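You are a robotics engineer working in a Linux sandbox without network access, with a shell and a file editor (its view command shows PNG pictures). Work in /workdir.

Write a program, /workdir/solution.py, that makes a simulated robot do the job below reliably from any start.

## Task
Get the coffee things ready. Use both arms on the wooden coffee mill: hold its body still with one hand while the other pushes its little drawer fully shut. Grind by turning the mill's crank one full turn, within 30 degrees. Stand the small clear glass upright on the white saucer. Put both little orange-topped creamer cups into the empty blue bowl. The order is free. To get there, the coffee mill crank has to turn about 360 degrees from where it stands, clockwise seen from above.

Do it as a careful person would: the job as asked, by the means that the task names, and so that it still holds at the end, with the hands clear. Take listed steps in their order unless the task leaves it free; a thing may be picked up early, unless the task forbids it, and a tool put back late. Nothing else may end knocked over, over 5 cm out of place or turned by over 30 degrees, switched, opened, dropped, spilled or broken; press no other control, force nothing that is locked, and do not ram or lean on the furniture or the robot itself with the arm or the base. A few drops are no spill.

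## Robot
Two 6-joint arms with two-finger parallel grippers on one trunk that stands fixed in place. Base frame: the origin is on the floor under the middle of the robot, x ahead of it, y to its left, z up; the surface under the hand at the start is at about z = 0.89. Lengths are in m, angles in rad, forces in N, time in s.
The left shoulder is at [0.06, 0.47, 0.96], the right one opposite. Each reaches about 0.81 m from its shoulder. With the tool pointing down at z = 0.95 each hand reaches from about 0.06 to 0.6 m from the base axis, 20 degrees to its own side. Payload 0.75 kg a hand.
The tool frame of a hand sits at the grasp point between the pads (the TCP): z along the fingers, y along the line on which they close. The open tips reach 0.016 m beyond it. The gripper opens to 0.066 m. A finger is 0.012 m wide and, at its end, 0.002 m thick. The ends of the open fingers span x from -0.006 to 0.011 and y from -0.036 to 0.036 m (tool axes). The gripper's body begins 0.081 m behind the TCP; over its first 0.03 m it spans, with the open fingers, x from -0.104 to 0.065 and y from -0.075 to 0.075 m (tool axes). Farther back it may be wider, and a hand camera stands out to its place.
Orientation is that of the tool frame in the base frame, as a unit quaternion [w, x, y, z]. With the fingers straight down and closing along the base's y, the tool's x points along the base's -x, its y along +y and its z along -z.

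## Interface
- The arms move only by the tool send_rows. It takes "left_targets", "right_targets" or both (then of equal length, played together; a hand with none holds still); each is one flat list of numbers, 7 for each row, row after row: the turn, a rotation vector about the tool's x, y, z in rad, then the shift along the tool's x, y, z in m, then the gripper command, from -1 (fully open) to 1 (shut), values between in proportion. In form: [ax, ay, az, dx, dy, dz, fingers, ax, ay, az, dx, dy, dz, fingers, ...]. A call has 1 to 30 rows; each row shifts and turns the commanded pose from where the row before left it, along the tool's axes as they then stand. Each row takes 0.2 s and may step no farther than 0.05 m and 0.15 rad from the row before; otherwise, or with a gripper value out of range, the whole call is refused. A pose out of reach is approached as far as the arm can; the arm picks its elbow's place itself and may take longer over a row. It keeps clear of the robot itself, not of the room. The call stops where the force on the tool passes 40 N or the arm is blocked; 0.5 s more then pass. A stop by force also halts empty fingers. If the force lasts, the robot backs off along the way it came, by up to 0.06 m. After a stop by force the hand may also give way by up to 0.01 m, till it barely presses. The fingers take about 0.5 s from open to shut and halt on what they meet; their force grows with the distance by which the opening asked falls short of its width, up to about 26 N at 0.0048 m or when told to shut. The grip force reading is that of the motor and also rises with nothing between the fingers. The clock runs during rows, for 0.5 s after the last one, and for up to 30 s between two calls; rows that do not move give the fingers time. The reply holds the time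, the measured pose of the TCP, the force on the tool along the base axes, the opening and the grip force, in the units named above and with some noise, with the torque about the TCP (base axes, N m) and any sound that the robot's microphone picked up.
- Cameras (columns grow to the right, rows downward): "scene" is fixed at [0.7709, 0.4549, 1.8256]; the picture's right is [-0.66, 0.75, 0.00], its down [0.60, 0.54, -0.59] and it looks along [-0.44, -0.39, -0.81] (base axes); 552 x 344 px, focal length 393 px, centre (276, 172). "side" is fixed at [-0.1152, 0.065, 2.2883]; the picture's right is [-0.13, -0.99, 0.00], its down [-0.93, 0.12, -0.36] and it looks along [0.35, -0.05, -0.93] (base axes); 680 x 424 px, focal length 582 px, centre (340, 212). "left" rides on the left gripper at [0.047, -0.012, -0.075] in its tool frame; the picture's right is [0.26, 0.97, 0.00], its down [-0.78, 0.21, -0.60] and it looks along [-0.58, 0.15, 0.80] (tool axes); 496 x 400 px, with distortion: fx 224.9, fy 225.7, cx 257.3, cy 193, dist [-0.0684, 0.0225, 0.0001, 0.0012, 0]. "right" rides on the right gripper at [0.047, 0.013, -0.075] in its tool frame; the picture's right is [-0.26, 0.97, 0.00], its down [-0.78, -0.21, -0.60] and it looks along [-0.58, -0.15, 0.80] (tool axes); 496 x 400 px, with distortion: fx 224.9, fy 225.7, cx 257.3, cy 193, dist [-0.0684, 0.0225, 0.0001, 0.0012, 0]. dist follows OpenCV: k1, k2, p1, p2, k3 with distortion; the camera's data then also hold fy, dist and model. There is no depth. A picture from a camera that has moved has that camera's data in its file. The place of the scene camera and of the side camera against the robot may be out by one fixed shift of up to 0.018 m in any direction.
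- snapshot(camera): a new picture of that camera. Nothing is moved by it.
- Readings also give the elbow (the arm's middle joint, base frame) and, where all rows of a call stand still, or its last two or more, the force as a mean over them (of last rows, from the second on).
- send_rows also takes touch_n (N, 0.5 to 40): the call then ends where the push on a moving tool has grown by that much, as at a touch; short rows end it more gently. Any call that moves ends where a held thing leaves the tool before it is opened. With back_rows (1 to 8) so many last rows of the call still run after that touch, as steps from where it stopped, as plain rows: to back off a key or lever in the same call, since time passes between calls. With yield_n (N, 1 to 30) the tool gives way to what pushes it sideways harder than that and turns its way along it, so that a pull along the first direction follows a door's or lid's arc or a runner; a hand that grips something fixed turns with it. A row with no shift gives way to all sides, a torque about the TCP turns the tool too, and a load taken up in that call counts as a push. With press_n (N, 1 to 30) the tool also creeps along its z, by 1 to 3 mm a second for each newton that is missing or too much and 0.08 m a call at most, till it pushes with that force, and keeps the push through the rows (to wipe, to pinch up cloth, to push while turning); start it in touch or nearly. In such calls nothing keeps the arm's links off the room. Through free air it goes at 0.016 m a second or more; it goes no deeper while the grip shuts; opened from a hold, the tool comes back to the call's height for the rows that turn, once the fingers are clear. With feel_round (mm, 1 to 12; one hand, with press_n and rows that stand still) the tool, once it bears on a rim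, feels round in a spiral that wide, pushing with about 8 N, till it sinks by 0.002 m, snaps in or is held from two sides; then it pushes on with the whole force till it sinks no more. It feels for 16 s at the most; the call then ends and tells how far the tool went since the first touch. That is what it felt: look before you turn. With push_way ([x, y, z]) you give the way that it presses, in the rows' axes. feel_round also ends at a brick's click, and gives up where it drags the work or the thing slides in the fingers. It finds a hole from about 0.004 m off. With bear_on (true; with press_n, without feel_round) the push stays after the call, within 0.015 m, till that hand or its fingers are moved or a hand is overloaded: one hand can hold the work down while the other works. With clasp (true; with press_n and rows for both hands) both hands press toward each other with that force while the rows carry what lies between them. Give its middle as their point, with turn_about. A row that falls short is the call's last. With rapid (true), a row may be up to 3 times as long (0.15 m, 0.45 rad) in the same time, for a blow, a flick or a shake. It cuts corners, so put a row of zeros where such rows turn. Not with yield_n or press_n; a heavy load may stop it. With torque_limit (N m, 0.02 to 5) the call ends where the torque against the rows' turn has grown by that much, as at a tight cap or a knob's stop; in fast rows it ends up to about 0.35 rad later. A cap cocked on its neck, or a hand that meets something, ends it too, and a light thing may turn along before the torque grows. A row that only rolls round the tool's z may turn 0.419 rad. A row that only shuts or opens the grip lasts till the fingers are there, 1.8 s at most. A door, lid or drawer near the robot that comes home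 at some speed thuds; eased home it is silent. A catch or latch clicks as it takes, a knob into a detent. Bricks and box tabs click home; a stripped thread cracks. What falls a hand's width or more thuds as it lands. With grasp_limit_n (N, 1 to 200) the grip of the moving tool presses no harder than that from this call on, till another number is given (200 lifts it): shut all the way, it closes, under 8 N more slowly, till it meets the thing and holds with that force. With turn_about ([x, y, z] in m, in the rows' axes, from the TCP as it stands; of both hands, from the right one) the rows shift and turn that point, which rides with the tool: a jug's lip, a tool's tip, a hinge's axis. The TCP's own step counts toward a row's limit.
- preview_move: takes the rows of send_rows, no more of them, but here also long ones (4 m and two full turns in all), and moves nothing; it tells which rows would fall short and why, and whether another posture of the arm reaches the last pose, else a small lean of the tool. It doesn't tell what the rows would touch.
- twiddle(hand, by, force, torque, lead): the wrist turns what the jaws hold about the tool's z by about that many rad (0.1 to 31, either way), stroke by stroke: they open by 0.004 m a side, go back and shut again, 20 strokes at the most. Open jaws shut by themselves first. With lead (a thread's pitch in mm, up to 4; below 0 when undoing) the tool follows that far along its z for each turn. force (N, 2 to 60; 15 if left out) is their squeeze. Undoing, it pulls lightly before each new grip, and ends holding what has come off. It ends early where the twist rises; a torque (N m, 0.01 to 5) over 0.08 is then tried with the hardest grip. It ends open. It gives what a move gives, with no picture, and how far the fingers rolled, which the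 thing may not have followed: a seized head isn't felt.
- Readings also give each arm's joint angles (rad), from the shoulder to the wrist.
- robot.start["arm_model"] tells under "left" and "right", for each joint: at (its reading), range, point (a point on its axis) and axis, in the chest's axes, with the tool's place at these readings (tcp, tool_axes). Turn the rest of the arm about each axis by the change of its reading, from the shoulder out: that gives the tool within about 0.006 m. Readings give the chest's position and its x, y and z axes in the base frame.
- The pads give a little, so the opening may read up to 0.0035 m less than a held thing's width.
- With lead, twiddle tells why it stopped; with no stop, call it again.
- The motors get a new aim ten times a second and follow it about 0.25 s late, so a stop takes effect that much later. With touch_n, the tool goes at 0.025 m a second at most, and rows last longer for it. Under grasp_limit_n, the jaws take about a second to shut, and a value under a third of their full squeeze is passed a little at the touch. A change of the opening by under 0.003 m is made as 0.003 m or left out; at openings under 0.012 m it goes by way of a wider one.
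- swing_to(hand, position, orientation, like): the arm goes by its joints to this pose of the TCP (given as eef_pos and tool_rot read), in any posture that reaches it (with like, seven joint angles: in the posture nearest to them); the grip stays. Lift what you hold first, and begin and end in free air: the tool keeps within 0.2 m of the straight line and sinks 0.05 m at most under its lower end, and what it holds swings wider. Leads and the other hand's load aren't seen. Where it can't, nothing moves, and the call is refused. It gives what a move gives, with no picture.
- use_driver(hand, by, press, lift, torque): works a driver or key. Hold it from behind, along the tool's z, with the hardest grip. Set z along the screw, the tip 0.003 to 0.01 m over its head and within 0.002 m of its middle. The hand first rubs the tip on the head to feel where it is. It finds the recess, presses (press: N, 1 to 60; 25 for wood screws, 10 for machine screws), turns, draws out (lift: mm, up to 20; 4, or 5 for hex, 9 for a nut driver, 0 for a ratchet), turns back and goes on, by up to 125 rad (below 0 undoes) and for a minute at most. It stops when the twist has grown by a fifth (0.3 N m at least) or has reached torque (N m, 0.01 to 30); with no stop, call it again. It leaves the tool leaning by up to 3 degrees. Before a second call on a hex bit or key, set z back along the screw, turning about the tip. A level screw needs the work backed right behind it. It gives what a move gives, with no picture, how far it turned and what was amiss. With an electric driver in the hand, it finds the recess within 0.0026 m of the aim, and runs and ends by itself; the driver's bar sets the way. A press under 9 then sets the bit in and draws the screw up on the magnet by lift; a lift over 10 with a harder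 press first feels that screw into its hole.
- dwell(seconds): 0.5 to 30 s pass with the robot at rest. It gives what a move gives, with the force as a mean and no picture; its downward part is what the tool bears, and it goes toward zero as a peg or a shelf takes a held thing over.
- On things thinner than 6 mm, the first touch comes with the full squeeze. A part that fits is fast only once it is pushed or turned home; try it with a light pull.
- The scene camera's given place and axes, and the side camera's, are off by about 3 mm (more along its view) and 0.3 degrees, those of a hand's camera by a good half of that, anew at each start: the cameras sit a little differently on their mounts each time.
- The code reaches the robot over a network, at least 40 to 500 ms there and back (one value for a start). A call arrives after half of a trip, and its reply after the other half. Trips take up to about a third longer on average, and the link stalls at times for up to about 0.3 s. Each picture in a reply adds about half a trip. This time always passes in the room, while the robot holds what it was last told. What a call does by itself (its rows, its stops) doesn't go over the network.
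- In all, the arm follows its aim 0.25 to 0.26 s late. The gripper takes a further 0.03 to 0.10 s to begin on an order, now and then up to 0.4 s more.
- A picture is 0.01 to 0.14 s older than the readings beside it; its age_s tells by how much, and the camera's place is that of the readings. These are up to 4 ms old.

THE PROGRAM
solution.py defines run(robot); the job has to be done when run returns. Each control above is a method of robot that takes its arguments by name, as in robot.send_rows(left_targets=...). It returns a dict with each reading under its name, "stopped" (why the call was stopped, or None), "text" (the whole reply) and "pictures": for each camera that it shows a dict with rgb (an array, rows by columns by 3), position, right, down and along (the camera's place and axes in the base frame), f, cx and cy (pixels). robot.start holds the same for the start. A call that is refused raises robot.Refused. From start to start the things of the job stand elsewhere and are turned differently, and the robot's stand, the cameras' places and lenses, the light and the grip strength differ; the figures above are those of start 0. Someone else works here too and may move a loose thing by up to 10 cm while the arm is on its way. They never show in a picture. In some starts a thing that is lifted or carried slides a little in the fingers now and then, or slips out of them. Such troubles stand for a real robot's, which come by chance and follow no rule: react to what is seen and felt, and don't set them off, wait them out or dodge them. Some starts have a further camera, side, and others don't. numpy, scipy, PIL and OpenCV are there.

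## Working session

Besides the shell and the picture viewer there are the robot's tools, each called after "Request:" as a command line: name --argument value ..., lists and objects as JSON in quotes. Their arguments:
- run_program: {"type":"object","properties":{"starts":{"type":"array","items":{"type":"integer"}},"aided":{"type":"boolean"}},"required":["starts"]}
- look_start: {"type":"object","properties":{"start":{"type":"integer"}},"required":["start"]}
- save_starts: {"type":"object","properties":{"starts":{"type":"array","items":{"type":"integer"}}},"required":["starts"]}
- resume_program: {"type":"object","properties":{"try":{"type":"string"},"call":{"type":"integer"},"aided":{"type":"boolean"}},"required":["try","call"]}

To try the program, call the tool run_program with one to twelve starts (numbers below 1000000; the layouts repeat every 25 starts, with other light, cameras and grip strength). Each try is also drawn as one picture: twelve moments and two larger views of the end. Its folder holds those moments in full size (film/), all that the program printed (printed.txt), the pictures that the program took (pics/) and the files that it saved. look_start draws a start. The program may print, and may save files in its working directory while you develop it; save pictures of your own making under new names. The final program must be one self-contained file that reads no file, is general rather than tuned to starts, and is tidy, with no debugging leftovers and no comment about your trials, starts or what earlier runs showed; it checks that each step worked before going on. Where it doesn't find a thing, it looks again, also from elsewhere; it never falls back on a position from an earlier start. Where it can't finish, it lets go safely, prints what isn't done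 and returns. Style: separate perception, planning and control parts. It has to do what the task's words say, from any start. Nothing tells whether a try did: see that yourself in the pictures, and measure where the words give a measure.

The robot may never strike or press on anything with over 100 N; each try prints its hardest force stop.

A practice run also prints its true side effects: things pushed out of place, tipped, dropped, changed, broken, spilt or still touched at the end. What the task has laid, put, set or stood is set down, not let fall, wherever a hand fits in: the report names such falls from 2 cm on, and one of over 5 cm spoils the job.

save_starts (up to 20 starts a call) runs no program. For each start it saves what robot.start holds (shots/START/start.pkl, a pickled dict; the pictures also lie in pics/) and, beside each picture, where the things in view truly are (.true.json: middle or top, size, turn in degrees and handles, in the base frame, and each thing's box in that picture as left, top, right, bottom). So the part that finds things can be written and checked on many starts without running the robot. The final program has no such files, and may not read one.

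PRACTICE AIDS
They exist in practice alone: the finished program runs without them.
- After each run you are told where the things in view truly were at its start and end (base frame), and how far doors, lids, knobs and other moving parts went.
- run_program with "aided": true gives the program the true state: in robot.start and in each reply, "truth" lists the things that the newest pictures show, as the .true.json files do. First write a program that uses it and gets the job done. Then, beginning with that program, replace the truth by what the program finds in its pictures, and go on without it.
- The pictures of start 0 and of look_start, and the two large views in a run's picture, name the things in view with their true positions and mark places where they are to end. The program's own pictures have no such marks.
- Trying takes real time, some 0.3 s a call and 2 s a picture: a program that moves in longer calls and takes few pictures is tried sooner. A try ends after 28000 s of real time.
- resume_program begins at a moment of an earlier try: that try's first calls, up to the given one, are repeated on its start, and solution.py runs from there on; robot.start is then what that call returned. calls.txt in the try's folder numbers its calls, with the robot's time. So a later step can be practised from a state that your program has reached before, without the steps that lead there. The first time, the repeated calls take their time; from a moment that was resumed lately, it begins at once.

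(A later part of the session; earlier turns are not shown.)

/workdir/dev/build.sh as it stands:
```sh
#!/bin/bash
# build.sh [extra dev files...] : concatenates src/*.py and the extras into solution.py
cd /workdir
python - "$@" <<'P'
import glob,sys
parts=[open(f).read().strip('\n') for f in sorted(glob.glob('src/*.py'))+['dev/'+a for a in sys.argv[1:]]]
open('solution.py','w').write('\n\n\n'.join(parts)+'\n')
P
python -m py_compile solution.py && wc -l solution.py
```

View /workdir/runs/032_start66/film.png

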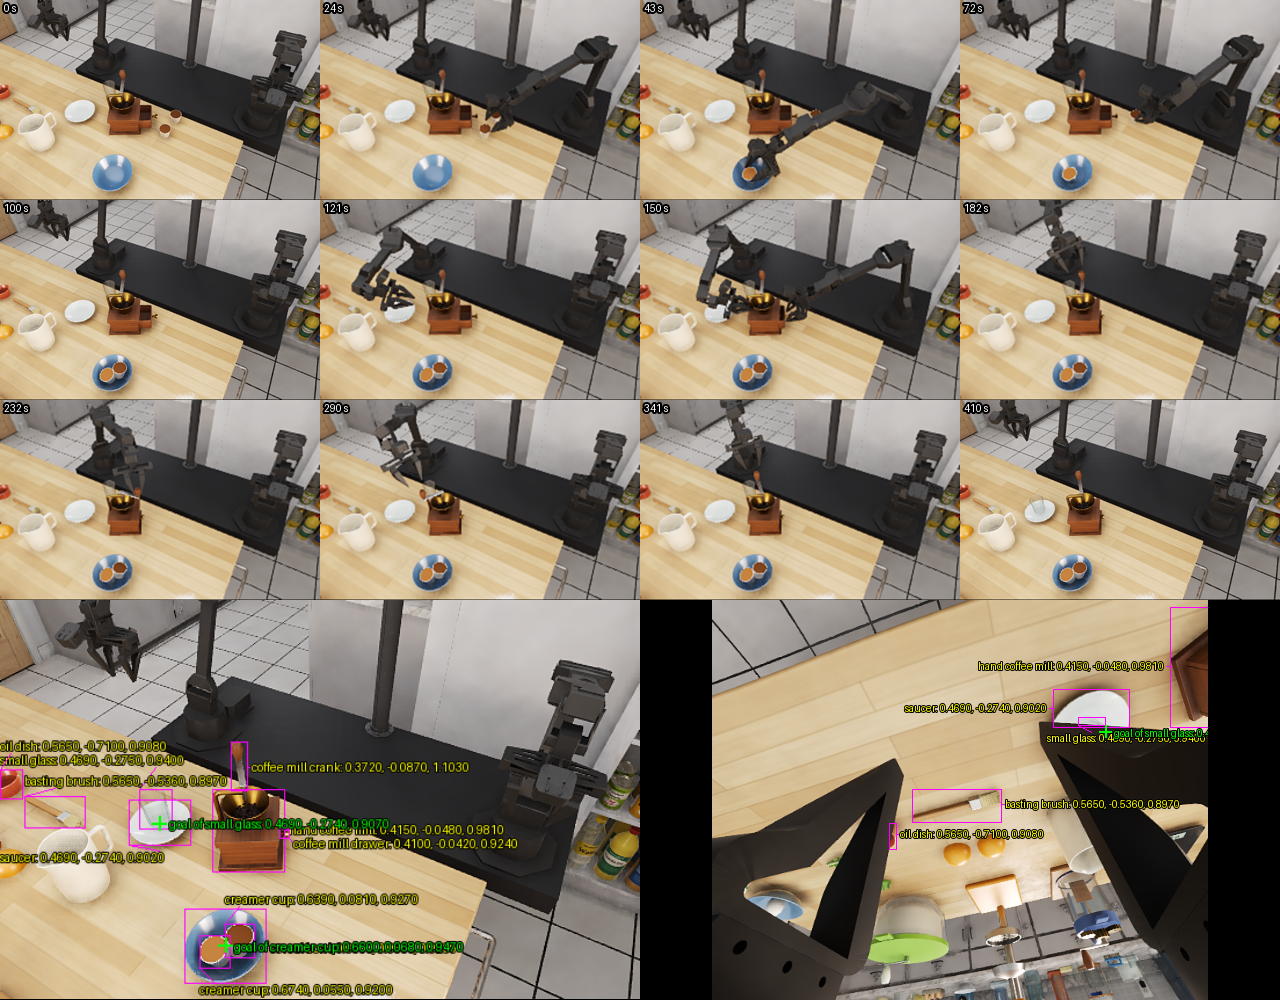

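Request:
run_program --starts '[72,73,74,75,76,77,78,79,80,81,82,83]'

```text
start 72: the program ran to its end; ended at 473 s after 285 calls; force stops 0; side effects: none; picture: runs/033_start72/film.png
truly, at the start (base frame, m): hand coffee mill middle [0.532, 0.05, 0.981], turned -150.0 degrees; coffee mill drawer middle [0.498, 0.109, 0.924], slid to 0.06 (shut 0.0, open 0.08); coffee mill crank middle [0.482, 0.021, 1.103], turned to -0.0 degrees (shut 0.0, open 360.0); small glass middle [0.396, -0.156, 0.935], turned -156.0 degrees; saucer middle [0.599, -0.157, 0.902], turned -106.0 degrees; creamer cup middle [0.407, 0.413, 0.911], turned 66.0 degrees; cereal bowl middle [0.748, 0.189, 0.92], turned -28.0 degrees; creamer cup middle [0.305, 0.367, 0.911], turned 85.0 degrees; basting brush middle [0.565, -0.436, 0.897], turned 90.0 degrees; oil dish middle [0.565, -0.61, 0.908], turned 90.0 degrees
truly, at the end (base frame, m): hand coffee mill middle [0.531, 0.05, 0.981], turned -150.0 degrees; coffee mill drawer middle [0.528, 0.057, 0.924], slid to 0.0 (shut 0.0, open 0.08); coffee mill crank middle [0.483, 0.02, 1.103], turned to 358.3 degrees (shut 0.0, open 360.0); small glass middle [0.599, -0.156, 0.94], turned -155.0 degrees; saucer middle [0.599, -0.157, 0.902], turned -106.0 degrees; creamer cup middle [0.763, 0.182, 0.918], turned 10.0 degrees; cereal bowl middle [0.747, 0.189, 0.92], turned -29.0 degrees; creamer cup middle [0.723, 0.202, 0.927], turned 37.0 degrees; basting brush middle [0.565, -0.436, 0.897], turned 90.0 degrees; oil dish middle [0.565, -0.61, 0.908], turned 90.0 degrees
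truly, parts that move: coffee mill drawer slides from 0 (shut) to 80 (open) mm: 60 at the start, -0 to 60 on the way, 0 at the end; coffee mill crank turns from 0 (shut) to 360 (open) degrees: -0 at the start, -0.6 to 358.3 on the way, 358.3 at the end; thermometer button slides from 0 (shut) to 4 (open) mm: -0 at the start, -0 to -0 on the way, -0 at the end; kitchen scale tare button slides from 0 (shut) to 2 (open) mm: -0 at the start, -0 to -0 on the way, -0 at the end; churn paddle turns from 0 (shut) to 360 (open) degrees: -0 at the start, -0 to -0 on the way, -0 at the end
Setback: the creamer cup is no longer in front of the hand

start 73: the program ran to its end; ended at 378 s after 265 calls; force stops 0; side effects: none; picture: runs/033_start73/film.png
truly, at the start (base frame, m): hand coffee mill middle [0.508, -0.05, 0.981], turned -150.0 degrees; coffee mill drawer middle [0.474, 0.009, 0.924], slid to 0.06 (shut 0.0, open 0.08); coffee mill crank middle [0.458, -0.079, 1.103], turned to -0.0 degrees (shut 0.0, open 360.0); small glass middle [0.495, -0.306, 0.935], turned 90.0 degrees; saucer middle [0.608, -0.25, 0.902], turned -90.0 degrees; creamer cup middle [0.447, 0.304, 0.911], turned 57.0 degrees; cereal bowl middle [0.746, 0.2, 0.92], turned 12.0 degrees; creamer cup middle [0.459, 0.121, 0.911], turned -172.0 degrees
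truly, at the end (base frame, m): hand coffee mill middle [0.507, -0.051, 0.981], turned -150.0 degrees; coffee mill drawer middle [0.503, -0.044, 0.924], slid to 0.0 (shut 0.0, open 0.08); coffee mill crank middle [0.465, -0.09, 1.103], turned to 347.1 degrees (shut 0.0, open 360.0); small glass middle [0.606, -0.246, 0.94], turned 90.0 degrees; saucer middle [0.608, -0.25, 0.902], turned -90.0 degrees; creamer cup middle [0.719, 0.213, 0.927], turned 90.0 degrees; cereal bowl middle [0.744, 0.201, 0.92], turned 17.0 degrees; creamer cup middle [0.759, 0.193, 0.918], turned -124.0 degrees
truly, parts that move: coffee mill drawer slides from 0 (shut) to 80 (open) mm: 60 at the start, -0 to 60 on the way, 0 at the end; coffee mill crank turns from 0 (shut) to 360 (open) degrees: -0 at the start, -0 to 347.1 on the way, 347.1 at the end; thermometer button slides from 0 (shut) to 4 (open) mm: -0 at the start, -0 to -0 on the way, -0 at the end; kitchen scale tare button slides from 0 (shut) to 2 (open) mm: -0 at the start, -0 to -0 on the way, -0 at the end

start 74: the program ran to its end; ended at 408 s after 267 calls; force stops 0; side effects: none; picture: runs/033_start74/film.png
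truly, at the start (base frame, m): hand coffee mill middle [0.45, 0.006, 0.981], turned -150.0 degrees; coffee mill drawer middle [0.416, 0.065, 0.924], slid to 0.06 (shut 0.0, open 0.08); coffee mill crank middle [0.4, -0.023, 1.103], turned to -0.0 degrees (shut 0.0, open 360.0); small glass middle [0.44, -0.372, 0.935], turned -84.0 degrees; saucer middle [0.483, -0.2, 0.902], turned 127.0 degrees; creamer cup middle [0.283, 0.367, 0.911], turned 134.0 degrees; cereal bowl middle [0.665, 0.097, 0.92], turned 65.0 degrees; creamer cup middle [0.38, 0.281, 0.911], turned 179.0 degrees; basting brush middle [0.565, -0.536, 0.897], turned 90.0 degrees; oil dish middle [0.565, -0.71, 0.908], turned 90.0 degrees
truly, at the end (base frame, m): hand coffee mill middle [0.452, 0.006, 0.981], turned -149.0 degrees; coffee mill drawer middle [0.448, 0.013, 0.924], slid to 0.0 (shut 0.0, open 0.08); coffee mill crank middle [0.403, -0.023, 1.103], turned to 359.7 degrees (shut 0.0, open 360.0); small glass middle [0.481, -0.2, 0.94], turned -67.0 degrees; saucer middle [0.483, -0.2, 0.902], turned 127.0 degrees; creamer cup middle [0.64, 0.109, 0.926], turned -176.0 degrees; cereal bowl middle [0.665, 0.097, 0.92], turned 65.0 degrees; creamer cup middle [0.681, 0.089, 0.919], turned 139.0 degrees; basting brush middle [0.565, -0.536, 0.897], turned 90.0 degrees; oil dish middle [0.565, -0.71, 0.908], turned 90.0 degrees
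truly, parts that move: coffee mill drawer slides from 0 (shut) to 80 (open) mm: 60 at the start, -0 to 60 on the way, 0 at the end; coffee mill crank turns from 0 (shut) to 360 (open) degrees: -0 at the start, -0.3 to 359.7 on the way, 359.7 at the end; thermometer button slides from 0 (shut) to 4 (open) mm: -0 at the start, -0 to -0 on the way, -0 at the end; kitchen scale tare button slides from 0 (shut) to 2 (open) mm: -0 at the start, -0 to -0 on the way, -0 at the end

start 75: the program ran to its end; ended at 394 s after 243 calls; force stops 0; side effects: none; picture: runs/033_start75/film.png
truly, at the start (base frame, m): hand coffee mill middle [0.45, -0.005, 0.981], turned -150.0 degrees; coffee mill drawer middle [0.416, 0.054, 0.924], slid to 0.06 (shut 0.0, open 0.08); coffee mill crank middle [0.4, -0.034, 1.103], turned to -0.0 degrees (shut 0.0, open 360.0); small glass middle [0.381, -0.38, 0.935], turned 81.0 degrees; saucer middle [0.502, -0.236, 0.902], turned -28.0 degrees; creamer cup middle [0.408, 0.245, 0.911], turned 146.0 degrees; cereal bowl middle [0.596, 0.251, 0.92], turned -22.0 degrees; creamer cup middle [0.337, 0.357, 0.911], turned -107.0 degrees; basting brush middle [0.565, -0.586, 0.897], turned 90.0 degrees
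truly, at the end (base frame, m): hand coffee mill middle [0.451, -0.005, 0.981], turned -150.0 degrees; coffee mill drawer middle [0.447, 0.002, 0.924], slid to 0.0 (shut 0.0, open 0.08); coffee mill crank middle [0.403, -0.038, 1.103], turned to 356.0 degrees (shut 0.0, open 360.0); small glass middle [0.503, -0.237, 0.94], turned 94.0 degrees; saucer middle [0.502, -0.236, 0.902], turned -28.0 degrees; creamer cup middle [0.576, 0.259, 0.924], turned 150.0 degrees; cereal bowl middle [0.596, 0.251, 0.92], turned -22.0 degrees; creamer cup middle [0.615, 0.243, 0.921], turned -105.0 degrees; basting brush middle [0.565, -0.586, 0.897], turned 90.0 degrees
truly, parts that move: coffee mill drawer slides from 0 (shut) to 80 (open) mm: 60 at the start, -0 to 60 on the way, 0 at the end; coffee mill crank turns from 0 (shut) to 360 (open) degrees: -0 at the start, -0.3 to 356 on the way, 356 at the end; thermometer button slides from 0 (shut) to 4 (open) mm: -0 at the start, -0 to -0 on the way, -0 at the end; kitchen scale tare button slides from 0 (shut) to 2 (open) mm: -0 at the start, -0 to -0 on the way, -0 at the end

start 76: the program ran to its end; ended at 349 s after 244 calls; force stops 0; side effects: none; picture: runs/033_start76/film.png
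truly, at the start (base frame, m): hand coffee mill middle [0.45, -0.105, 0.981], turned -150.0 degrees; coffee mill drawer middle [0.416, -0.046, 0.924], slid to 0.06 (shut 0.0, open 0.08); coffee mill crank middle [0.4, -0.134, 1.103], turned to -0.0 degrees (shut 0.0, open 360.0); small glass middle [0.318, -0.31, 0.935], turned -58.0 degrees; saucer middle [0.516, -0.325, 0.902], turned -93.0 degrees; creamer cup middle [0.349, 0.271, 0.911], turned -141.0 degrees; cereal bowl middle [0.566, 0.15, 0.92], turned 144.0 degrees; creamer cup middle [0.289, 0.098, 0.911], turned -152.0 degrees; basting brush middle [0.565, -0.536, 0.897], turned 90.0 degrees; coffee mill hopper middle [0.45, -0.105, 1.011], turned 90.0 degrees; oil dish middle [0.565, -0.71, 0.908], turned 90.0 degrees
truly, at the end (base frame, m): hand coffee mill middle [0.45, -0.105, 0.981], turned -150.0 degrees; coffee mill drawer middle [0.446, -0.098, 0.924], slid to 0.0 (shut 0.0, open 0.08); coffee mill crank middle [0.404, -0.138, 1.103], turned to 354.2 degrees (shut 0.0, open 360.0); small glass middle [0.508, -0.328, 0.94], turned -41.0 degrees; saucer middle [0.516, -0.325, 0.902], turned -93.0 degrees; creamer cup middle [0.549, 0.163, 0.924], turned -141.0 degrees; cereal bowl middle [0.566, 0.15, 0.92], turned 144.0 degrees; creamer cup middle [0.584, 0.138, 0.921], turned -130.0 degrees; basting brush middle [0.565, -0.536, 0.897], turned 90.0 degrees; coffee mill hopper middle [0.45, -0.105, 1.011], turned 90.0 degrees; oil dish middle [0.565, -0.71, 0.908], turned 90.0 degrees
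truly, parts that move: coffee mill drawer slides from 0 (shut) to 80 (open) mm: 60 at the start, -0 to 60 on the way, 0 at the end; coffee mill crank turns from 0 (shut) to 360 (open) degrees: -0 at the start, -0.1 to 354.2 on the way, 354.2 at the end; thermometer button slides from 0 (shut) to 4 (open) mm: -0 at the start, -0 to -0 on the way, -0 at the end; kitchen scale tare button slides from 0 (shut) to 2 (open) mm: -0 at the start, -0 to -0 on the way, -0 at the end

start 77: the program ran to its end; ended at 393 s after 241 calls; force stops 0; side effects: none; picture: runs/033_start77/film.png
truly, at the start (base frame, m): hand coffee mill middle [0.45, -0.019, 0.981], turned -150.0 degrees; coffee mill drawer middle [0.416, 0.04, 0.924], slid to 0.06 (shut 0.0, open 0.08); coffee mill crank middle [0.4, -0.048, 1.103], turned to -0.0 degrees (shut 0.0, open 360.0); small glass middle [0.309, -0.189, 0.935], turned 151.0 degrees; saucer middle [0.527, -0.291, 0.902], turned -179.0 degrees; creamer cup middle [0.546, 0.356, 0.911], turned -108.0 degrees; cereal bowl middle [0.571, 0.199, 0.92], turned -26.0 degrees; creamer cup middle [0.327, 0.189, 0.911], turned 16.0 degrees; basting brush middle [0.565, -0.536, 0.897], turned 90.0 degrees; oil dish middle [0.565, -0.71, 0.908], turned 90.0 degrees
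truly, at the end (base frame, m): hand coffee mill middle [0.45, -0.019, 0.981], turned -150.0 degrees; coffee mill drawer middle [0.446, -0.012, 0.924], slid to 0.0 (shut 0.0, open 0.08); coffee mill crank middle [0.406, -0.056, 1.103], turned to 350.1 degrees (shut 0.0, open 360.0); small glass middle [0.527, -0.288, 0.94], turned 125.0 degrees; saucer middle [0.527, -0.291, 0.902], turned -179.0 degrees; creamer cup middle [0.59, 0.19, 0.921], turned -125.0 degrees; cereal bowl middle [0.571, 0.199, 0.92], turned -26.0 degrees; creamer cup middle [0.551, 0.209, 0.924], turned 38.0 degrees; basting brush middle [0.565, -0.536, 0.897], turned 90.0 degrees; oil dish middle [0.565, -0.71, 0.908], turned 90.0 degrees
truly, parts that move: coffee mill drawer slides from 0 (shut) to 80 (open) mm: 60 at the start, -0 to 60 on the way, 0 at the end; coffee mill crank turns from 0 (shut) to 360 (open) degrees: -0 at the start, -0 to 350.1 on the way, 350.1 at the end; thermometer button slides from 0 (shut) to 4 (open) mm: -0 at the start, -0 to -0 on the way, -0 at the end; kitchen scale tare button slides from 0 (shut) to 2 (open) mm: -0 at the start, -0 to -0 on the way, -0 at the end

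start 78: the program ran to its end; ended at 421 s after 267 calls; force stops 0; side effects: none; picture: runs/033_start78/film.png
truly, at the start (base frame, m): hand coffee mill middle [0.556, 0.05, 0.981], turned -150.0 degrees; coffee mill drawer middle [0.522, 0.109, 0.924], slid to 0.06 (shut 0.0, open 0.08); coffee mill crank middle [0.506, 0.021, 1.103], turned to -0.0 degrees (shut 0.0, open 360.0); small glass middle [0.345, -0.152, 0.935], turned 170.0 degrees; saucer middle [0.56, -0.215, 0.902], turned -162.0 degrees; creamer cup middle [0.536, 0.297, 0.911], turned 1.0 degrees; cereal bowl middle [0.757, 0.234, 0.92], turned 171.0 degrees; creamer cup middle [0.464, 0.237, 0.911], turned 168.0 degrees; basting brush middle [0.565, -0.436, 0.897], turned 90.0 degrees; coffee mill hopper middle [0.556, 0.05, 1.011], turned 90.0 degrees; oil dish middle [0.565, -0.61, 0.908], turned 90.0 degrees
truly, at the end (base frame, m): hand coffee mill middle [0.556, 0.05, 0.981], turned -150.0 degrees; coffee mill drawer middle [0.552, 0.057, 0.924], slid to 0.0 (shut 0.0, open 0.08); coffee mill crank middle [0.514, 0.011, 1.103], turned to 347.7 degrees (shut 0.0, open 360.0); small glass middle [0.559, -0.217, 0.94], turned 149.0 degrees; saucer middle [0.56, -0.215, 0.902], turned -162.0 degrees; creamer cup middle [0.774, 0.231, 0.919], turned 51.0 degrees; cereal bowl middle [0.757, 0.234, 0.92], turned 170.0 degrees; creamer cup middle [0.73, 0.24, 0.927], turned -145.0 degrees; basting brush middle [0.565, -0.436, 0.897], turned 90.0 degrees; oil dish middle [0.565, -0.61, 0.908], turned 90.0 degrees
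truly, parts that move: coffee mill drawer slides from 0 (shut) to 80 (open) mm: 60 at the start, -0 to 60 on the way, 0 at the end; coffee mill crank turns from 0 (shut) to 360 (open) degrees: -0 at the start, -0 to 347.7 on the way, 347.7 at the end; thermometer button slides from 0 (shut) to 4 (open) mm: -0 at the start, -0 to -0 on the way, -0 at the end; kitchen scale tare button slides from 0 (shut) to 2 (open) mm: -0 at the start, -0 to -0 on the way, -0 at the end; churn paddle turns from 0 (shut) to 360 (open) degrees: -0 at the start, -0 to -0 on the way, -0 at the end; butter churn lid turns from 0 (shut) to 100 (open) degrees: -0 at the start, -0 to -0 on the way, -0 at the end; butter churn crank turns from 0 (shut) to 360 (open) degrees: -0 at the start, -0 to -0 on the way, -0 at the end

start 79: the program ran to its end; ended at 331 s after 225 calls; force stops 0; side effects: none; picture: runs/033_start79/film.png
truly, at the start (base frame, m): hand coffee mill middle [0.45, -0.038, 0.981], turned -150.0 degrees; coffee mill drawer middle [0.416, 0.021, 0.924], slid to 0.06 (shut 0.0, open 0.08); coffee mill crank middle [0.4, -0.067, 1.103], turned to -0.0 degrees (shut 0.0, open 360.0); small glass middle [0.308, -0.35, 0.935], turned -39.0 degrees; saucer middle [0.519, -0.232, 0.902], turned 1.0 degrees; creamer cup middle [0.426, 0.354, 0.911], turned -39.0 degrees; cereal bowl middle [0.601, 0.189, 0.92], turned -163.0 degrees; creamer cup middle [0.342, 0.283, 0.911], turned -150.0 degrees; basting brush middle [0.565, -0.486, 0.897], turned 90.0 degrees; oil dish middle [0.565, -0.66, 0.908], turned 90.0 degrees
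truly, at the end (base frame, m): hand coffee mill middle [0.452, -0.037, 0.981], turned -149.0 degrees; coffee mill drawer middle [0.448, -0.03, 0.924], slid to 0.0 (shut 0.0, open 0.08); coffee mill crank middle [0.407, -0.072, 1.103], turned to 352.8 degrees (shut 0.0, open 360.0); small glass middle [0.518, -0.235, 0.94], turned -6.0 degrees; saucer middle [0.519, -0.232, 0.902], turned 1.0 degrees; creamer cup middle [0.619, 0.184, 0.92], turned -58.0 degrees; cereal bowl middle [0.601, 0.189, 0.92], turned -163.0 degrees; creamer cup middle [0.578, 0.195, 0.927], turned -127.0 degrees; basting brush middle [0.565, -0.486, 0.897], turned 90.0 degrees; oil dish middle [0.565, -0.66, 0.908], turned 90.0 degrees
truly, parts that move: coffee mill drawer slides from 0 (shut) to 80 (open) mm: 60 at the start, -0 to 60 on the way, 0 at the end; coffee mill crank turns from 0 (shut) to 360 (open) degrees: -0 at the start, -0.3 to 352.8 on the way, 352.8 at the end; thermometer button slides from 0 (shut) to 4 (open) mm: -0 at the start, -0 to -0 on the way, -0 at the end; kitchen scale tare button slides from 0 (shut) to 2 (open) mm: -0 at the start, -0 to -0 on the way, -0 at the end

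start 80: the program ran to its end; ended at 415 s after 259 calls; force stops 3, the hardest at 40 N; side effects: none; picture: runs/033_start80/film.png
truly, at the start (base frame, m): hand coffee mill middle [0.45, -0.032, 0.981], turned -150.0 degrees; coffee mill drawer middle [0.416, 0.027, 0.924], slid to 0.06 (shut 0.0, open 0.08); coffee mill crank middle [0.4, -0.061, 1.103], turned to -0.0 degrees (shut 0.0, open 360.0); small glass middle [0.452, -0.4, 0.935], turned -28.0 degrees; saucer middle [0.55, -0.232, 0.902], turned -90.0 degrees; creamer cup middle [0.408, 0.315, 0.911], turned -46.0 degrees; cereal bowl middle [0.609, 0.257, 0.92], turned 163.0 degrees; creamer cup middle [0.271, 0.252, 0.911], turned -6.0 degrees; basting brush middle [0.565, -0.436, 0.897], turned 90.0 degrees; oil dish middle [0.565, -0.61, 0.908], turned 90.0 degrees
truly, at the end (base frame, m): hand coffee mill middle [0.446, -0.035, 0.981], turned -151.0 degrees; coffee mill drawer middle [0.442, -0.028, 0.924], slid to 0.0 (shut 0.0, open 0.08); coffee mill crank middle [0.396, -0.062, 1.103], turned to 360.3 degrees (shut 0.0, open 360.0); small glass middle [0.548, -0.229, 0.94], turned -13.0 degrees; saucer middle [0.55, -0.232, 0.902], turned -90.0 degrees; creamer cup middle [0.629, 0.25, 0.921], turned -48.0 degrees; cereal bowl middle [0.609, 0.257, 0.92], turned 163.0 degrees; creamer cup middle [0.589, 0.263, 0.924], turned 18.0 degrees; basting brush middle [0.565, -0.436, 0.897], turned 90.0 degrees; oil dish middle [0.565, -0.61, 0.908], turned 90.0 degrees
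truly, parts that move: coffee mill drawer slides from 0 (shut) to 80 (open) mm: 60 at the start, -0 to 60 on the way, 0 at the end; coffee mill crank turns from 0 (shut) to 360 (open) degrees: -0 at the start, -0.3 to 360.3 on the way, 360.3 at the end; thermometer button slides from 0 (shut) to 4 (open) mm: -0 at the start, -0 to -0 on the way, -0 at the end; kitchen scale tare button slides from 0 (shut) to 2 (open) mm: -0 at the start, -0 to -0 on the way, -0 at the end; churn paddle turns from 0 (shut) to 360 (open) degrees: -0 at the start, -0 to -0 on the way, -0 at the end

start 81: the program ran to its end; ended at 395 s after 256 calls; force stops 0; side effects: none; picture: runs/033_start81/film.png
truly, at the start (base frame, m): hand coffee mill middle [0.5, 0.037, 0.981], turned -150.0 degrees; coffee mill drawer middle [0.466, 0.096, 0.924], slid to 0.06 (shut 0.0, open 0.08); coffee mill crank middle [0.45, 0.008, 1.103], turned to -0.0 degrees (shut 0.0, open 360.0); small glass middle [0.487, -0.301, 0.935], turned 180.0 degrees; saucer middle [0.564, -0.186, 0.902], turned 92.0 degrees; creamer cup middle [0.568, 0.369, 0.911], turned 152.0 degrees; cereal bowl middle [0.741, 0.218, 0.92], turned 130.0 degrees; creamer cup middle [0.421, 0.419, 0.911], turned 60.0 degrees; oil dish middle [0.615, -0.56, 0.908], turned 90.0 degrees; basting brush middle [0.615, -0.386, 0.897], turned 90.0 degrees
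truly, at the end (base frame, m): hand coffee mill middle [0.5, 0.036, 0.981], turned -150.0 degrees; coffee mill drawer middle [0.496, 0.043, 0.924], slid to 0.0 (shut 0.0, open 0.08); coffee mill crank middle [0.448, 0.013, 1.103], turned to 366.0 degrees (shut 0.0, open 360.0); small glass middle [0.566, -0.189, 0.94], turned -160.0 degrees; saucer middle [0.564, -0.186, 0.902], turned 92.0 degrees; creamer cup middle [0.712, 0.22, 0.928], turned 166.0 degrees; cereal bowl middle [0.741, 0.218, 0.92], turned 130.0 degrees; creamer cup middle [0.757, 0.216, 0.918], turned 56.0 degrees; oil dish middle [0.615, -0.56, 0.908], turned 90.0 degrees; basting brush middle [0.615, -0.386, 0.897], turned 90.0 degrees
truly, parts that move: coffee mill drawer slides from 0 (shut) to 80 (open) mm: 60 at the start, 0 to 60 on the way, 0 at the end; coffee mill crank turns from 0 (shut) to 360 (open) degrees: -0 at the start, -0.9 to 366 on the way, 366 at the end; thermometer button slides from 0 (shut) to 4 (open) mm: -0 at the start, -0 to -0 on the way, -0 at the end; kitchen scale tare button slides from 0 (shut) to 2 (open) mm: -0 at the start, -0 to -0 on the way, -0 at the end

start 82: the program ran to its end; ended at 386 s after 235 calls; force stops 0; side effects: none; picture: runs/033_start82/film.png
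truly, at the start (base frame, m): hand coffee mill middle [0.402, -0.1, 0.981], turned -150.0 degrees; coffee mill drawer middle [0.368, -0.041, 0.924], slid to 0.06 (shut 0.0, open 0.08); coffee mill crank middle [0.352, -0.129, 1.103], turned to -0.0 degrees (shut 0.0, open 360.0); small glass middle [0.33, -0.38, 0.935], turned 171.0 degrees; saucer middle [0.502, -0.3, 0.902], turned -90.0 degrees; creamer cup middle [0.332, 0.246, 0.911], turned 109.0 degrees; cereal bowl middle [0.628, -0.015, 0.92], turned 15.0 degrees; creamer cup middle [0.288, 0.104, 0.911], turned 8.0 degrees; basting brush middle [0.565, -0.586, 0.897], turned 90.0 degrees; coffee mill hopper middle [0.402, -0.1, 1.011], turned 90.0 degrees; cream jug middle [0.646, -0.35, 0.955], turned -90.0 degrees
truly, at the end (base frame, m): hand coffee mill middle [0.403, -0.099, 0.981], turned -150.0 degrees; coffee mill drawer middle [0.399, -0.092, 0.924], slid to 0.0 (shut 0.0, open 0.08); coffee mill crank middle [0.358, -0.135, 1.103], turned to 351.3 degrees (shut 0.0, open 360.0); small glass middle [0.503, -0.299, 0.94], turned 161.0 degrees; saucer middle [0.502, -0.3, 0.902], turned -90.0 degrees; creamer cup middle [0.639, -0.026, 0.919], turned 128.0 degrees; cereal bowl middle [0.627, -0.014, 0.92], turned 12.0 degrees; creamer cup middle [0.603, 0.002, 0.928], turned 56.0 degrees; basting brush middle [0.565, -0.586, 0.897], turned 90.0 degrees; coffee mill hopper middle [0.403, -0.099, 1.011], turned 90.0 degrees; cream jug middle [0.646, -0.35, 0.955], turned -90.0 degrees
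truly, parts that move: coffee mill drawer slides from 0 (shut) to 80 (open) mm: 60 at the start, -0 to 60 on the way, 0 at the end; coffee mill crank turns from 0 (shut) to 360 (open) degrees: -0 at the start, -1.9 to 351.3 on the way, 351.3 at the end; thermometer button slides from 0 (shut) to 4 (open) mm: -0 at the start, -0 to -0 on the way, -0 at the end; kitchen scale tare button slides from 0 (shut) to 2 (open) mm: -0 at the start, -0 to -0 on the way, -0 at the end

start 83: the program ran to its end; ended at 395 s after 256 calls; force stops 0; side effects: none; picture: runs/033_start83/film.png
truly, at the start (base frame, m): hand coffee mill middle [0.45, 0.03, 0.981], turned -150.0 degrees; coffee mill drawer middle [0.416, 0.089, 0.924], slid to 0.06 (shut 0.0, open 0.08); coffee mill crank middle [0.4, 0.001, 1.103], turned to -0.0 degrees (shut 0.0, open 360.0); small glass middle [0.42, -0.229, 0.935], turned -157.0 degrees; saucer middle [0.55, -0.17, 0.902], turned -90.0 degrees; creamer cup middle [0.314, 0.359, 0.911], turned 11.0 degrees; cereal bowl middle [0.607, 0.243, 0.92], turned -152.0 degrees; creamer cup middle [0.295, 0.268, 0.911], turned -121.0 degrees; basting brush middle [0.565, -0.586, 0.897], turned 90.0 degrees
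truly, at the end (base frame, m): hand coffee mill middle [0.452, 0.034, 0.981], turned -152.0 degrees; coffee mill drawer middle [0.449, 0.041, 0.924], slid to 0.0001 (shut 0.0, open 0.08); coffee mill crank middle [0.402, 0.007, 1.103], turned to 359.4 degrees (shut 0.0, open 360.0); small glass middle [0.552, -0.173, 0.94], turned -161.0 degrees; saucer middle [0.55, -0.17, 0.902], turned -90.0 degrees; creamer cup middle [0.626, 0.236, 0.921], turned 25.0 degrees; cereal bowl middle [0.607, 0.243, 0.92], turned -152.0 degrees; creamer cup middle [0.586, 0.25, 0.924], turned -102.0 degrees; basting brush middle [0.565, -0.586, 0.897], turned 90.0 degrees
truly, parts that move: coffee mill drawer slides from 0 (shut) to 80 (open) mm: 60 at the start, -0 to 60 on the way, 0.1 at the end; coffee mill crank turns from 0 (shut) to 360 (open) degrees: -0 at the start, -0.5 to 359.4 on the way, 359.4 at the end; thermometer button slides from 0 (shut) to 4 (open) mm: -0 at the start, -0 to -0 on the way, -0 at the end; kitchen scale tare button slides from 0 (shut) to 2 (open) mm: -0 at the start, -0 to -0 on the way, -0 at the end
```

```bash
cd /workdir; ls runs/033_start80 | head; head -5 runs/033_start80/calls.txt | cut -c1-300; grep -n -i "stop\|force" runs/033_start80/calls.txt | cut -c1-260 | head -20; cat runs/033_start80/printed.txt; ls runs/033_start80/film runs/033_start72/pics | head -40
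```

```text
calls.txt
film
film.png
pics
printed.txt
solution.py
1 0.3 s snapshot
2 0.7 s snapshot
3 7.8 s send_rows
4 8.1 s snapshot
5 10.5 s send_rows
runs/033_start72/pics:
000_left.json
000_left.png
000_right.json
000_right.png
000_scene.json
000_scene.png
000_side.json
000_side.png
001_scene.json
001_scene.png
002_side.json
002_side.png
005_left.json
005_left.png
007_left.json
007_left.png
010_left.json
010_left.png
012_left.json
012_left.png
016_left.json
016_left.png
019_left.json
019_left.png
021_left.json
021_left.png
024_left.json
024_left.png
026_left.json
026_left.png
037_left.json
037_left.png
049_left.json
049_left.png
052_scene.json
052_scene.png
053_side.json
053_side.png
055_right.json
```

View /workdir/runs/033_start80/film.png

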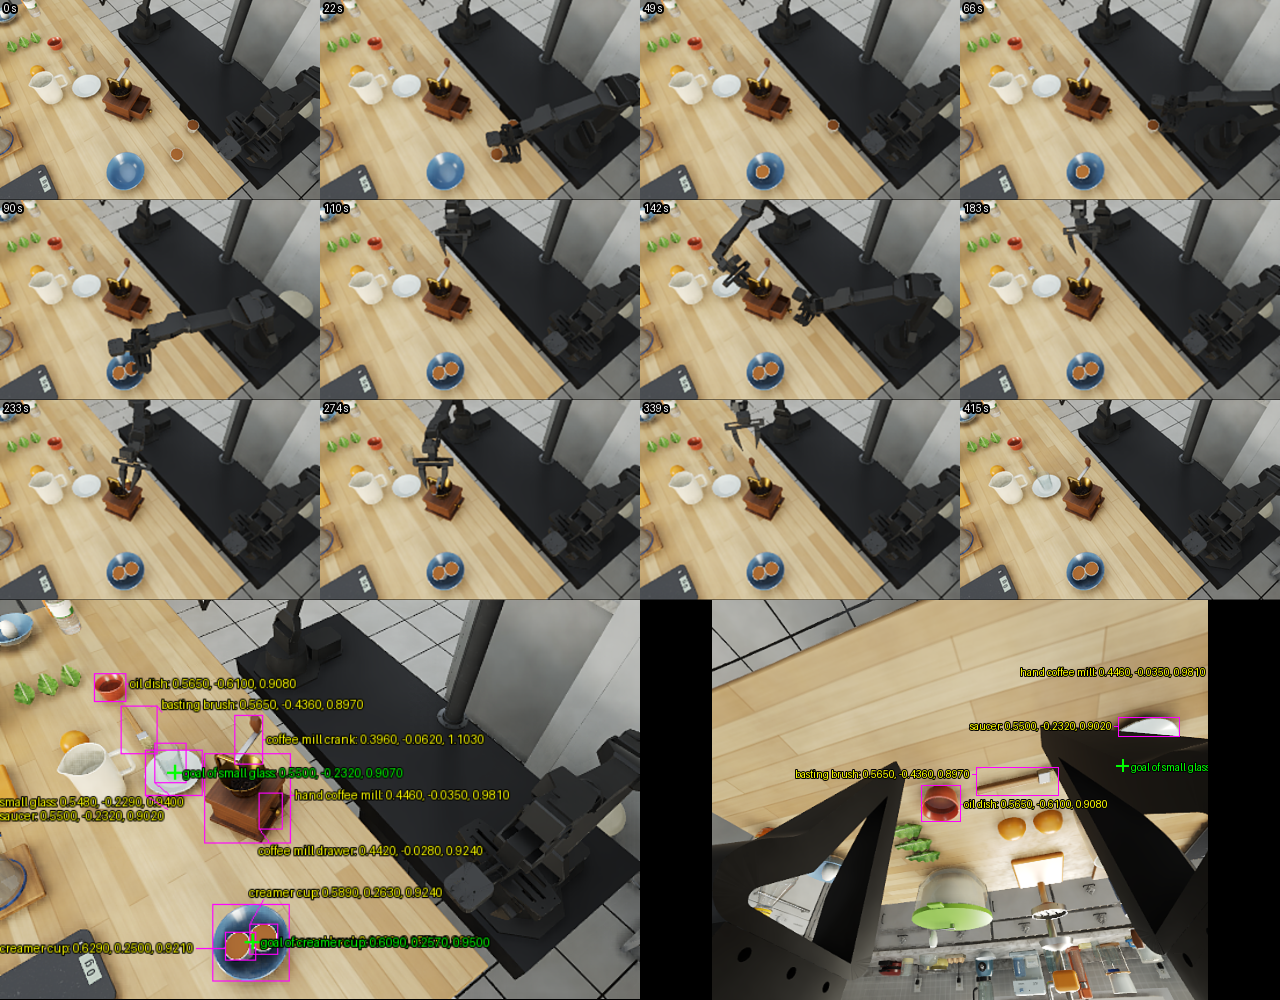

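```bash
cd /workdir && cat dev/trace.py dev/hook.py dev/rp.py | head -120; dev/build.sh hook.py trace.py; ls runs/032_start70/pics | grep png | head -30 | tr '\n' ' '
```

```text
def _err(name,foot):
    if name not in TRUTH: return '?'
    d=min((np.array(foot)-np.array(t['centre'][:2]+[TABLE_Z]) for t in TRUTH[name]),key=np.linalg.norm)
    return (d*1e3).round().astype(int).tolist()
_NAMES={'creamer cup':'creamer cup','blue bowl':'cereal bowl','saucer':'saucer','glass':'small glass'}
_TR=open('trace.txt','w'); _print=print
def _say(*a): _print('%4.0f #%d'%(LAST['clock'],len(LOG)-1),*a,file=_TR,flush=True)
def print(*a): _say(*a); _print('%.0f'%LAST['clock'],*a)
def _wrap(name,after):
    f=globals()[name]
    def g(*a,**k):
        r=f(*a,**k); LOG[-1].setdefault('calls',[]).append((name,[('low' if x is CUP_FROM_LOW_DOWN else 'on' if x is GLASS_ON_SAUCER else x.name) if isinstance(x,Kind) else 'front' if x is MILL_FROM_FRONT else 'behind' if x is MILL_FROM_BEHIND else vars(x) if isinstance(x,Place) else x for x in a[1:]],k)); after(r,*a,**k); return r
    globals()[name]=g
def _now(n): return TRUTH[n][0]['now'] if n in TRUTH else 0
_wrap('locate',lambda r,v,kind,*a,**k:_say(kind.name,[_err(_NAMES[kind.name],f) for f in r]))
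_wrap('locate_ahead',lambda r,v,kind,*a,**k:_say('ahead',kind.name,r is not None and _err(_NAMES[kind.name],r)))
_wrap('locate_in_bowl',lambda r,v,b,n:_say('inbowl %.2f'%r[0],[(o[:2]*1e3).round().astype(int).tolist() for o in r[1]]))
_wrap('locate_mill',lambda r,*a:_say('mill',r and (_err('hand coffee mill',r.foot),'yaw %.0f dr %.1f/%.1f'%(np.degrees(r.yaw),r.drawer*1e3,_now('coffee mill drawer')*1e3))))
_wrap('locate_mill_ahead',lambda r,*a:_say('mill ahead',r and (_err('hand coffee mill',r.foot),'yaw %.0f'%np.degrees(r.yaw))))
_wrap('locate_crank',lambda r,*a:_say('crank',r and '%.0f/%.0f'%((90-np.degrees(r.crank-r.yaw))%360,_now('coffee mill crank'))))
_wrap('locate_knob',lambda r,v,m:_say('knob',r is not None and (((r-m.knob())*1e3).round().astype(int).tolist(),'cr %.0f/%.0f'%((90-np.degrees(with_knob(m,r).crank-m.yaw))%360,_now('coffee mill crank')))))
_shut=Hand.shut
def _shut2(h,f): _shut(h,f); _say('shut',h.side,h.opening,'tilt %.0f'%np.degrees(h.pose.tilt),'z %.0f'%((h.pose.position[2]-TABLE_Z)*1e3))
Hand.shut=_shut2
_press=Hand.press
def _press2(h,way,far,*a):
    p=h.pose.position; r=_press(h,way,far,*a); _say('press',r,'%.0f'%((h.pose.position-p)@way*1e3),'lag %.0f'%((h.aim.position-h.pose.position)@way*1e3)); return r
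Hand.press=_press2
_send=Hand._send; MOVES=[]
def _send2(h,rows,**o):
    c=h._commanded[0]; a=h.aim
    try: _send(h,rows,**o)
    finally:
        extra=[l for l in LAST['text'].split('\n') if not l.startswith(('left_','right_','clock','chest','truth')) and l.strip() and 'joints allow' not in l and 'stops so far' not in l]
        if extra and not LAST['stopped']: _say('   ',str(extra)[:160])
        MOVES.append(dict(side=h.side,t=LAST['clock'],n=len(rows),cmd=c,aim=(a.position,a.yaw,a.tilt),pos=h.pose.position,yaw=h.pose.yaw,tilt=h.pose.tilt,F=LAST[h.side+'_wrist_force'],w=h.opening,extra=extra,q=LAST[h.side+'_joint angles'],stretch=h.arm.stretch(h.pose),ways=h.slack.ways))
Hand._send=_send2
_run=run
def run(robot):
    robot=Spy(robot)
    try: _run(robot)
    finally: dump(robot); pickle.dump(MOVES,open('moves.pkl','wb'))
import pickle
np.set_printoptions(precision=4,suppress=True,linewidth=170)
QUIET=False; LOG=[]; TRUTH={}; LAST={}
class Spy:
    def __init__(s,robot):
        s._r=robot; s.start=robot.start; s.Refused=robot.Refused; s._note(robot.start); s.n=0
    def _note(s,r):
        if 'clock' in r: LAST.update({k:v for k,v in r.items() if k not in('pictures','arm_model')})
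        if r.get('truth'):
            for n in {t['name'] for t in r['truth']}: TRUTH[n]=[t for t in r['truth'] if t['name']==n]
    def __getattr__(s,name):
        def call(**kw):
            r=getattr(s._r,name)(**kw); s._note(r); s.n+=1
            if name=='snapshot':
                c=kw['camera']; pic=dict(r['pictures'][c])
                LOG.append(dict(tag='%s %d'%(c,s.n),h=c,cam=c,pic=pic,r=dict(LAST),truth={k:list(v) for k,v in TRUTH.items()}))
            if r.get('stopped') and not QUIET: print('   !! stopped',s.n,r['stopped'])
            return r
        return call
def dump(robot): pickle.dump(dict(log=LOG,start=robot.start),open('log.pkl','wb'))
def true_foot(n,k=0): return np.array(TRUTH[n][k]['centre'][:2]+[TABLE_Z])
def brief(n): return [{k:v for k,v in t.items() if k not in('name','size','box','handles','axis','pivot','moves','shut_open')} for t in TRUTH.get(n,[])]
def show(h,tag=''): print('  ',tag,h.side,'t',LAST['clock'],'p',h.pose.position,'lag',((h.pose.position-h.aim.position)*1e3).round(1),'F',LAST[h.side+'_wrist_force'],'w',h.opening,LAST[h.side+'_grip_force'])
from lib import *
KINDS={k.name:k for k in (CUP,BOWL,SAUCER,GLASS)}; KINDS.update(low=CUP_FROM_LOW_DOWN,on=GLASS_ON_SAUCER,front=MILL_FROM_FRONT,behind=MILL_FROM_BEHIND)
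_c={}
def runlog(tag):
    if tag not in _c:
        n,s=tag.split('_'); _c[tag]=pickle.load(open(f'/workdir/runs/{int(n):03d}_start{s}/log.pkl','rb'))['log']
    return _c[tag]
FITS=[]; _fit=fit
def fit(view,model,*a,**k):
    r=_fit(view,model,*a,**k); FITS.append((model,r,a[0])); return r
import lib; lib.fit=fit
def arg(a): return KINDS[a] if isinstance(a,str) else Place(**a) if isinstance(a,dict) else a
def replay(tag,i):
    e=runlog(tag)[i]; v=hv(e); FITS.clear(); res=[]
    for c in e.get('calls',[]):
        res.append((c[0],getattr(lib,c[0])(v,*map(arg,c[1]),**(c[2] if len(c)>2 else {}))))
    return e,v,res
if __name__=='__main__':
    ims=[];labs=[]
    for spec in sys.argv[3:]:
        tag,idx=spec.split(':')
        for i in eval('['+idx+']'):
            e,v,res=replay(tag,i)
            print(tag,i,[(n,r is not None and not (isinstance(r,list) and not r)) for n,r in res],[('%.2f %.2f'%(f.support,f.seen),np.degrees(f.skew).round(1).tolist(),((f.place.foot-p.foot)*1e3).round().tolist()) for m,f,p in FITS])
            im=overlay(v,[(m,f.place,f.skew,(0,255,0)) for m,f,p in FITS]+[(m,p,np.zeros(3),(255,0,0)) for m,f,p in FITS],2)
            im=im[:int(800*.75)]
            ims.append(cv2.resize(im,None,fx=float(sys.argv[2])/2,fy=float(sys.argv[2])/2,interpolation=cv2.INTER_AREA)[::-1,::-1].copy()); labs.append(f'{tag} {i}')
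    mont(ims,int(sys.argv[1]),'/workdir/dev/m.png',labs)
1944 solution.py
000_left.png 000_right.png 000_scene.png 000_side.png 001_scene.png 002_side.png 005_left.png 007_left.png 010_left.png 012_left.png 016_left.png 019_left.png 021_left.png 024_left.png 026_left.png 039_left.png 051_left.png 053_scene.png 054_side.png 056_left.png 059_left.png 061_left.png 074_left.png 086_left.png 088_scene.png 089_side.png 091_right.png 095_left.png 099_right.png 101_right.png 
```

Request:
run_program --starts '[80,84]' --aided true

```text
start 80: the program ran to its end; ended at 403 s after 252 calls; force stops 0; side effects: none; picture: runs/034_start80/film.png
truly, at the start (base frame, m): hand coffee mill middle [0.45, -0.032, 0.981], turned -150.0 degrees; coffee mill drawer middle [0.416, 0.027, 0.924], slid to 0.06 (shut 0.0, open 0.08); coffee mill crank middle [0.4, -0.061, 1.103], turned to -0.0 degrees (shut 0.0, open 360.0); small glass middle [0.452, -0.4, 0.935], turned -28.0 degrees; saucer middle [0.55, -0.232, 0.902], turned -90.0 degrees; creamer cup middle [0.408, 0.315, 0.911], turned -46.0 degrees; cereal bowl middle [0.609, 0.257, 0.92], turned 163.0 degrees; creamer cup middle [0.271, 0.252, 0.911], turned -6.0 degrees; basting brush middle [0.565, -0.436, 0.897], turned 90.0 degrees; oil dish middle [0.565, -0.61, 0.908], turned 90.0 degrees
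truly, at the end (base frame, m): hand coffee mill middle [0.446, -0.031, 0.981], turned -151.0 degrees; coffee mill drawer middle [0.442, -0.024, 0.924], slid to 0.0 (shut 0.0, open 0.08); coffee mill crank middle [0.396, -0.059, 1.103], turned to 358.9 degrees (shut 0.0, open 360.0); small glass middle [0.55, -0.232, 0.94], turned -13.0 degrees; saucer middle [0.55, -0.232, 0.902], turned -90.0 degrees; creamer cup middle [0.628, 0.248, 0.921], turned -49.0 degrees; cereal bowl middle [0.609, 0.257, 0.92], turned 163.0 degrees; creamer cup middle [0.589, 0.263, 0.924], turned 23.0 degrees; basting brush middle [0.565, -0.436, 0.897], turned 90.0 degrees; oil dish middle [0.565, -0.61, 0.908], turned 90.0 degrees
truly, parts that move: coffee mill drawer slides from 0 (shut) to 80 (open) mm: 60 at the start, -0 to 60 on the way, 0 at the end; coffee mill crank turns from 0 (shut) to 360 (open) degrees: -0 at the start, -0.1 to 358.9 on the way, 358.9 at the end; thermometer button slides from 0 (shut) to 4 (open) mm: -0 at the start, -0 to -0 on the way, -0 at the end; kitchen scale tare button slides from 0 (shut) to 2 (open) mm: -0 at the start, -0 to -0 on the way, -0 at the end; churn paddle turns from 0 (shut) to 360 (open) degrees: -0 at the start, -0 to -0 on the way, -0 at the end

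start 84: the program ran to its end; ended at 343 s after 244 calls; force stops 1, the hardest at 40 N; side effects: none; picture: runs/034_start84/film.png
truly, at the start (base frame, m): hand coffee mill middle [0.582, -0.1, 0.981], turned -150.0 degrees; coffee mill drawer middle [0.548, -0.041, 0.924], slid to 0.06 (shut 0.0, open 0.08); coffee mill crank middle [0.532, -0.129, 1.103], turned to -0.0 degrees (shut 0.0, open 360.0); small glass middle [0.461, -0.257, 0.935], turned -9.0 degrees; saucer middle [0.64, -0.386, 0.902], turned 85.0 degrees; creamer cup middle [0.643, 0.271, 0.911], turned -86.0 degrees; cereal bowl middle [0.689, 0.128, 0.92], turned -129.0 degrees; creamer cup middle [0.462, 0.076, 0.911], turned -154.0 degrees; basting brush middle [0.615, -0.586, 0.897], turned 90.0 degrees
truly, at the end (base frame, m): hand coffee mill middle [0.582, -0.101, 0.981], turned -150.0 degrees; coffee mill drawer middle [0.578, -0.094, 0.924], slid to 0.0 (shut 0.0, open 0.08); coffee mill crank middle [0.536, -0.135, 1.103], turned to 354.0 degrees (shut 0.0, open 360.0); small glass middle [0.639, -0.388, 0.94], turned -25.0 degrees; saucer middle [0.64, -0.386, 0.902], turned 85.0 degrees; creamer cup middle [0.667, 0.144, 0.926], turned -99.0 degrees; cereal bowl middle [0.689, 0.128, 0.92], turned -129.0 degrees; creamer cup middle [0.705, 0.118, 0.92], turned -128.0 degrees; basting brush middle [0.615, -0.586, 0.897], turned 90.0 degrees
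truly, parts that move: coffee mill drawer slides from 0 (shut) to 80 (open) mm: 60 at the start, -0 to 60 on the way, 0 at the end; coffee mill crank turns from 0 (shut) to 360 (open) degrees: -0 at the start, -0.7 to 354 on the way, 354 at the end; thermometer button slides from 0 (shut) to 4 (open) mm: -0 at the start, -0 to -0 on the way, -0 at the end; kitchen scale tare button slides from 0 (shut) to 2 (open) mm: -0 at the start, -0 to -0 on the way, -0 at the end; churn paddle turns from 0 (shut) to 360 (open) degrees: -0 at the start, -0 to -0 on the way, -0 at the end
243    !! stopped 174 stopped in row 4 (right hand): the force on the tool passed its limit at 40 N (the readings are from after the stop); the commanded pose is now the measured one
```

```bash
cd /workdir && python - <<'P'
import cv2,numpy as np
rows=[]
for r,ns in (('032_start70',['007','010','012','016','019']),('033_start72',['007','010','012','016','019'])):
    ims=[cv2.imread(f'runs/{r}/pics/{n}_left.png')[::-1,::-1].copy() for n in ns]
    for im,n in zip(ims,ns): cv2.putText(im,r[-2:]+' '+n,(5,25),0,.8,(0,0,255),2)
    rows.append(np.hstack(ims))
cv2.imwrite('dev/m.png',cv2.resize(np.vstack(rows),None,fx=.65,fy=.65,interpolation=cv2.INTER_AREA))
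P
```

```text
(no output)
```

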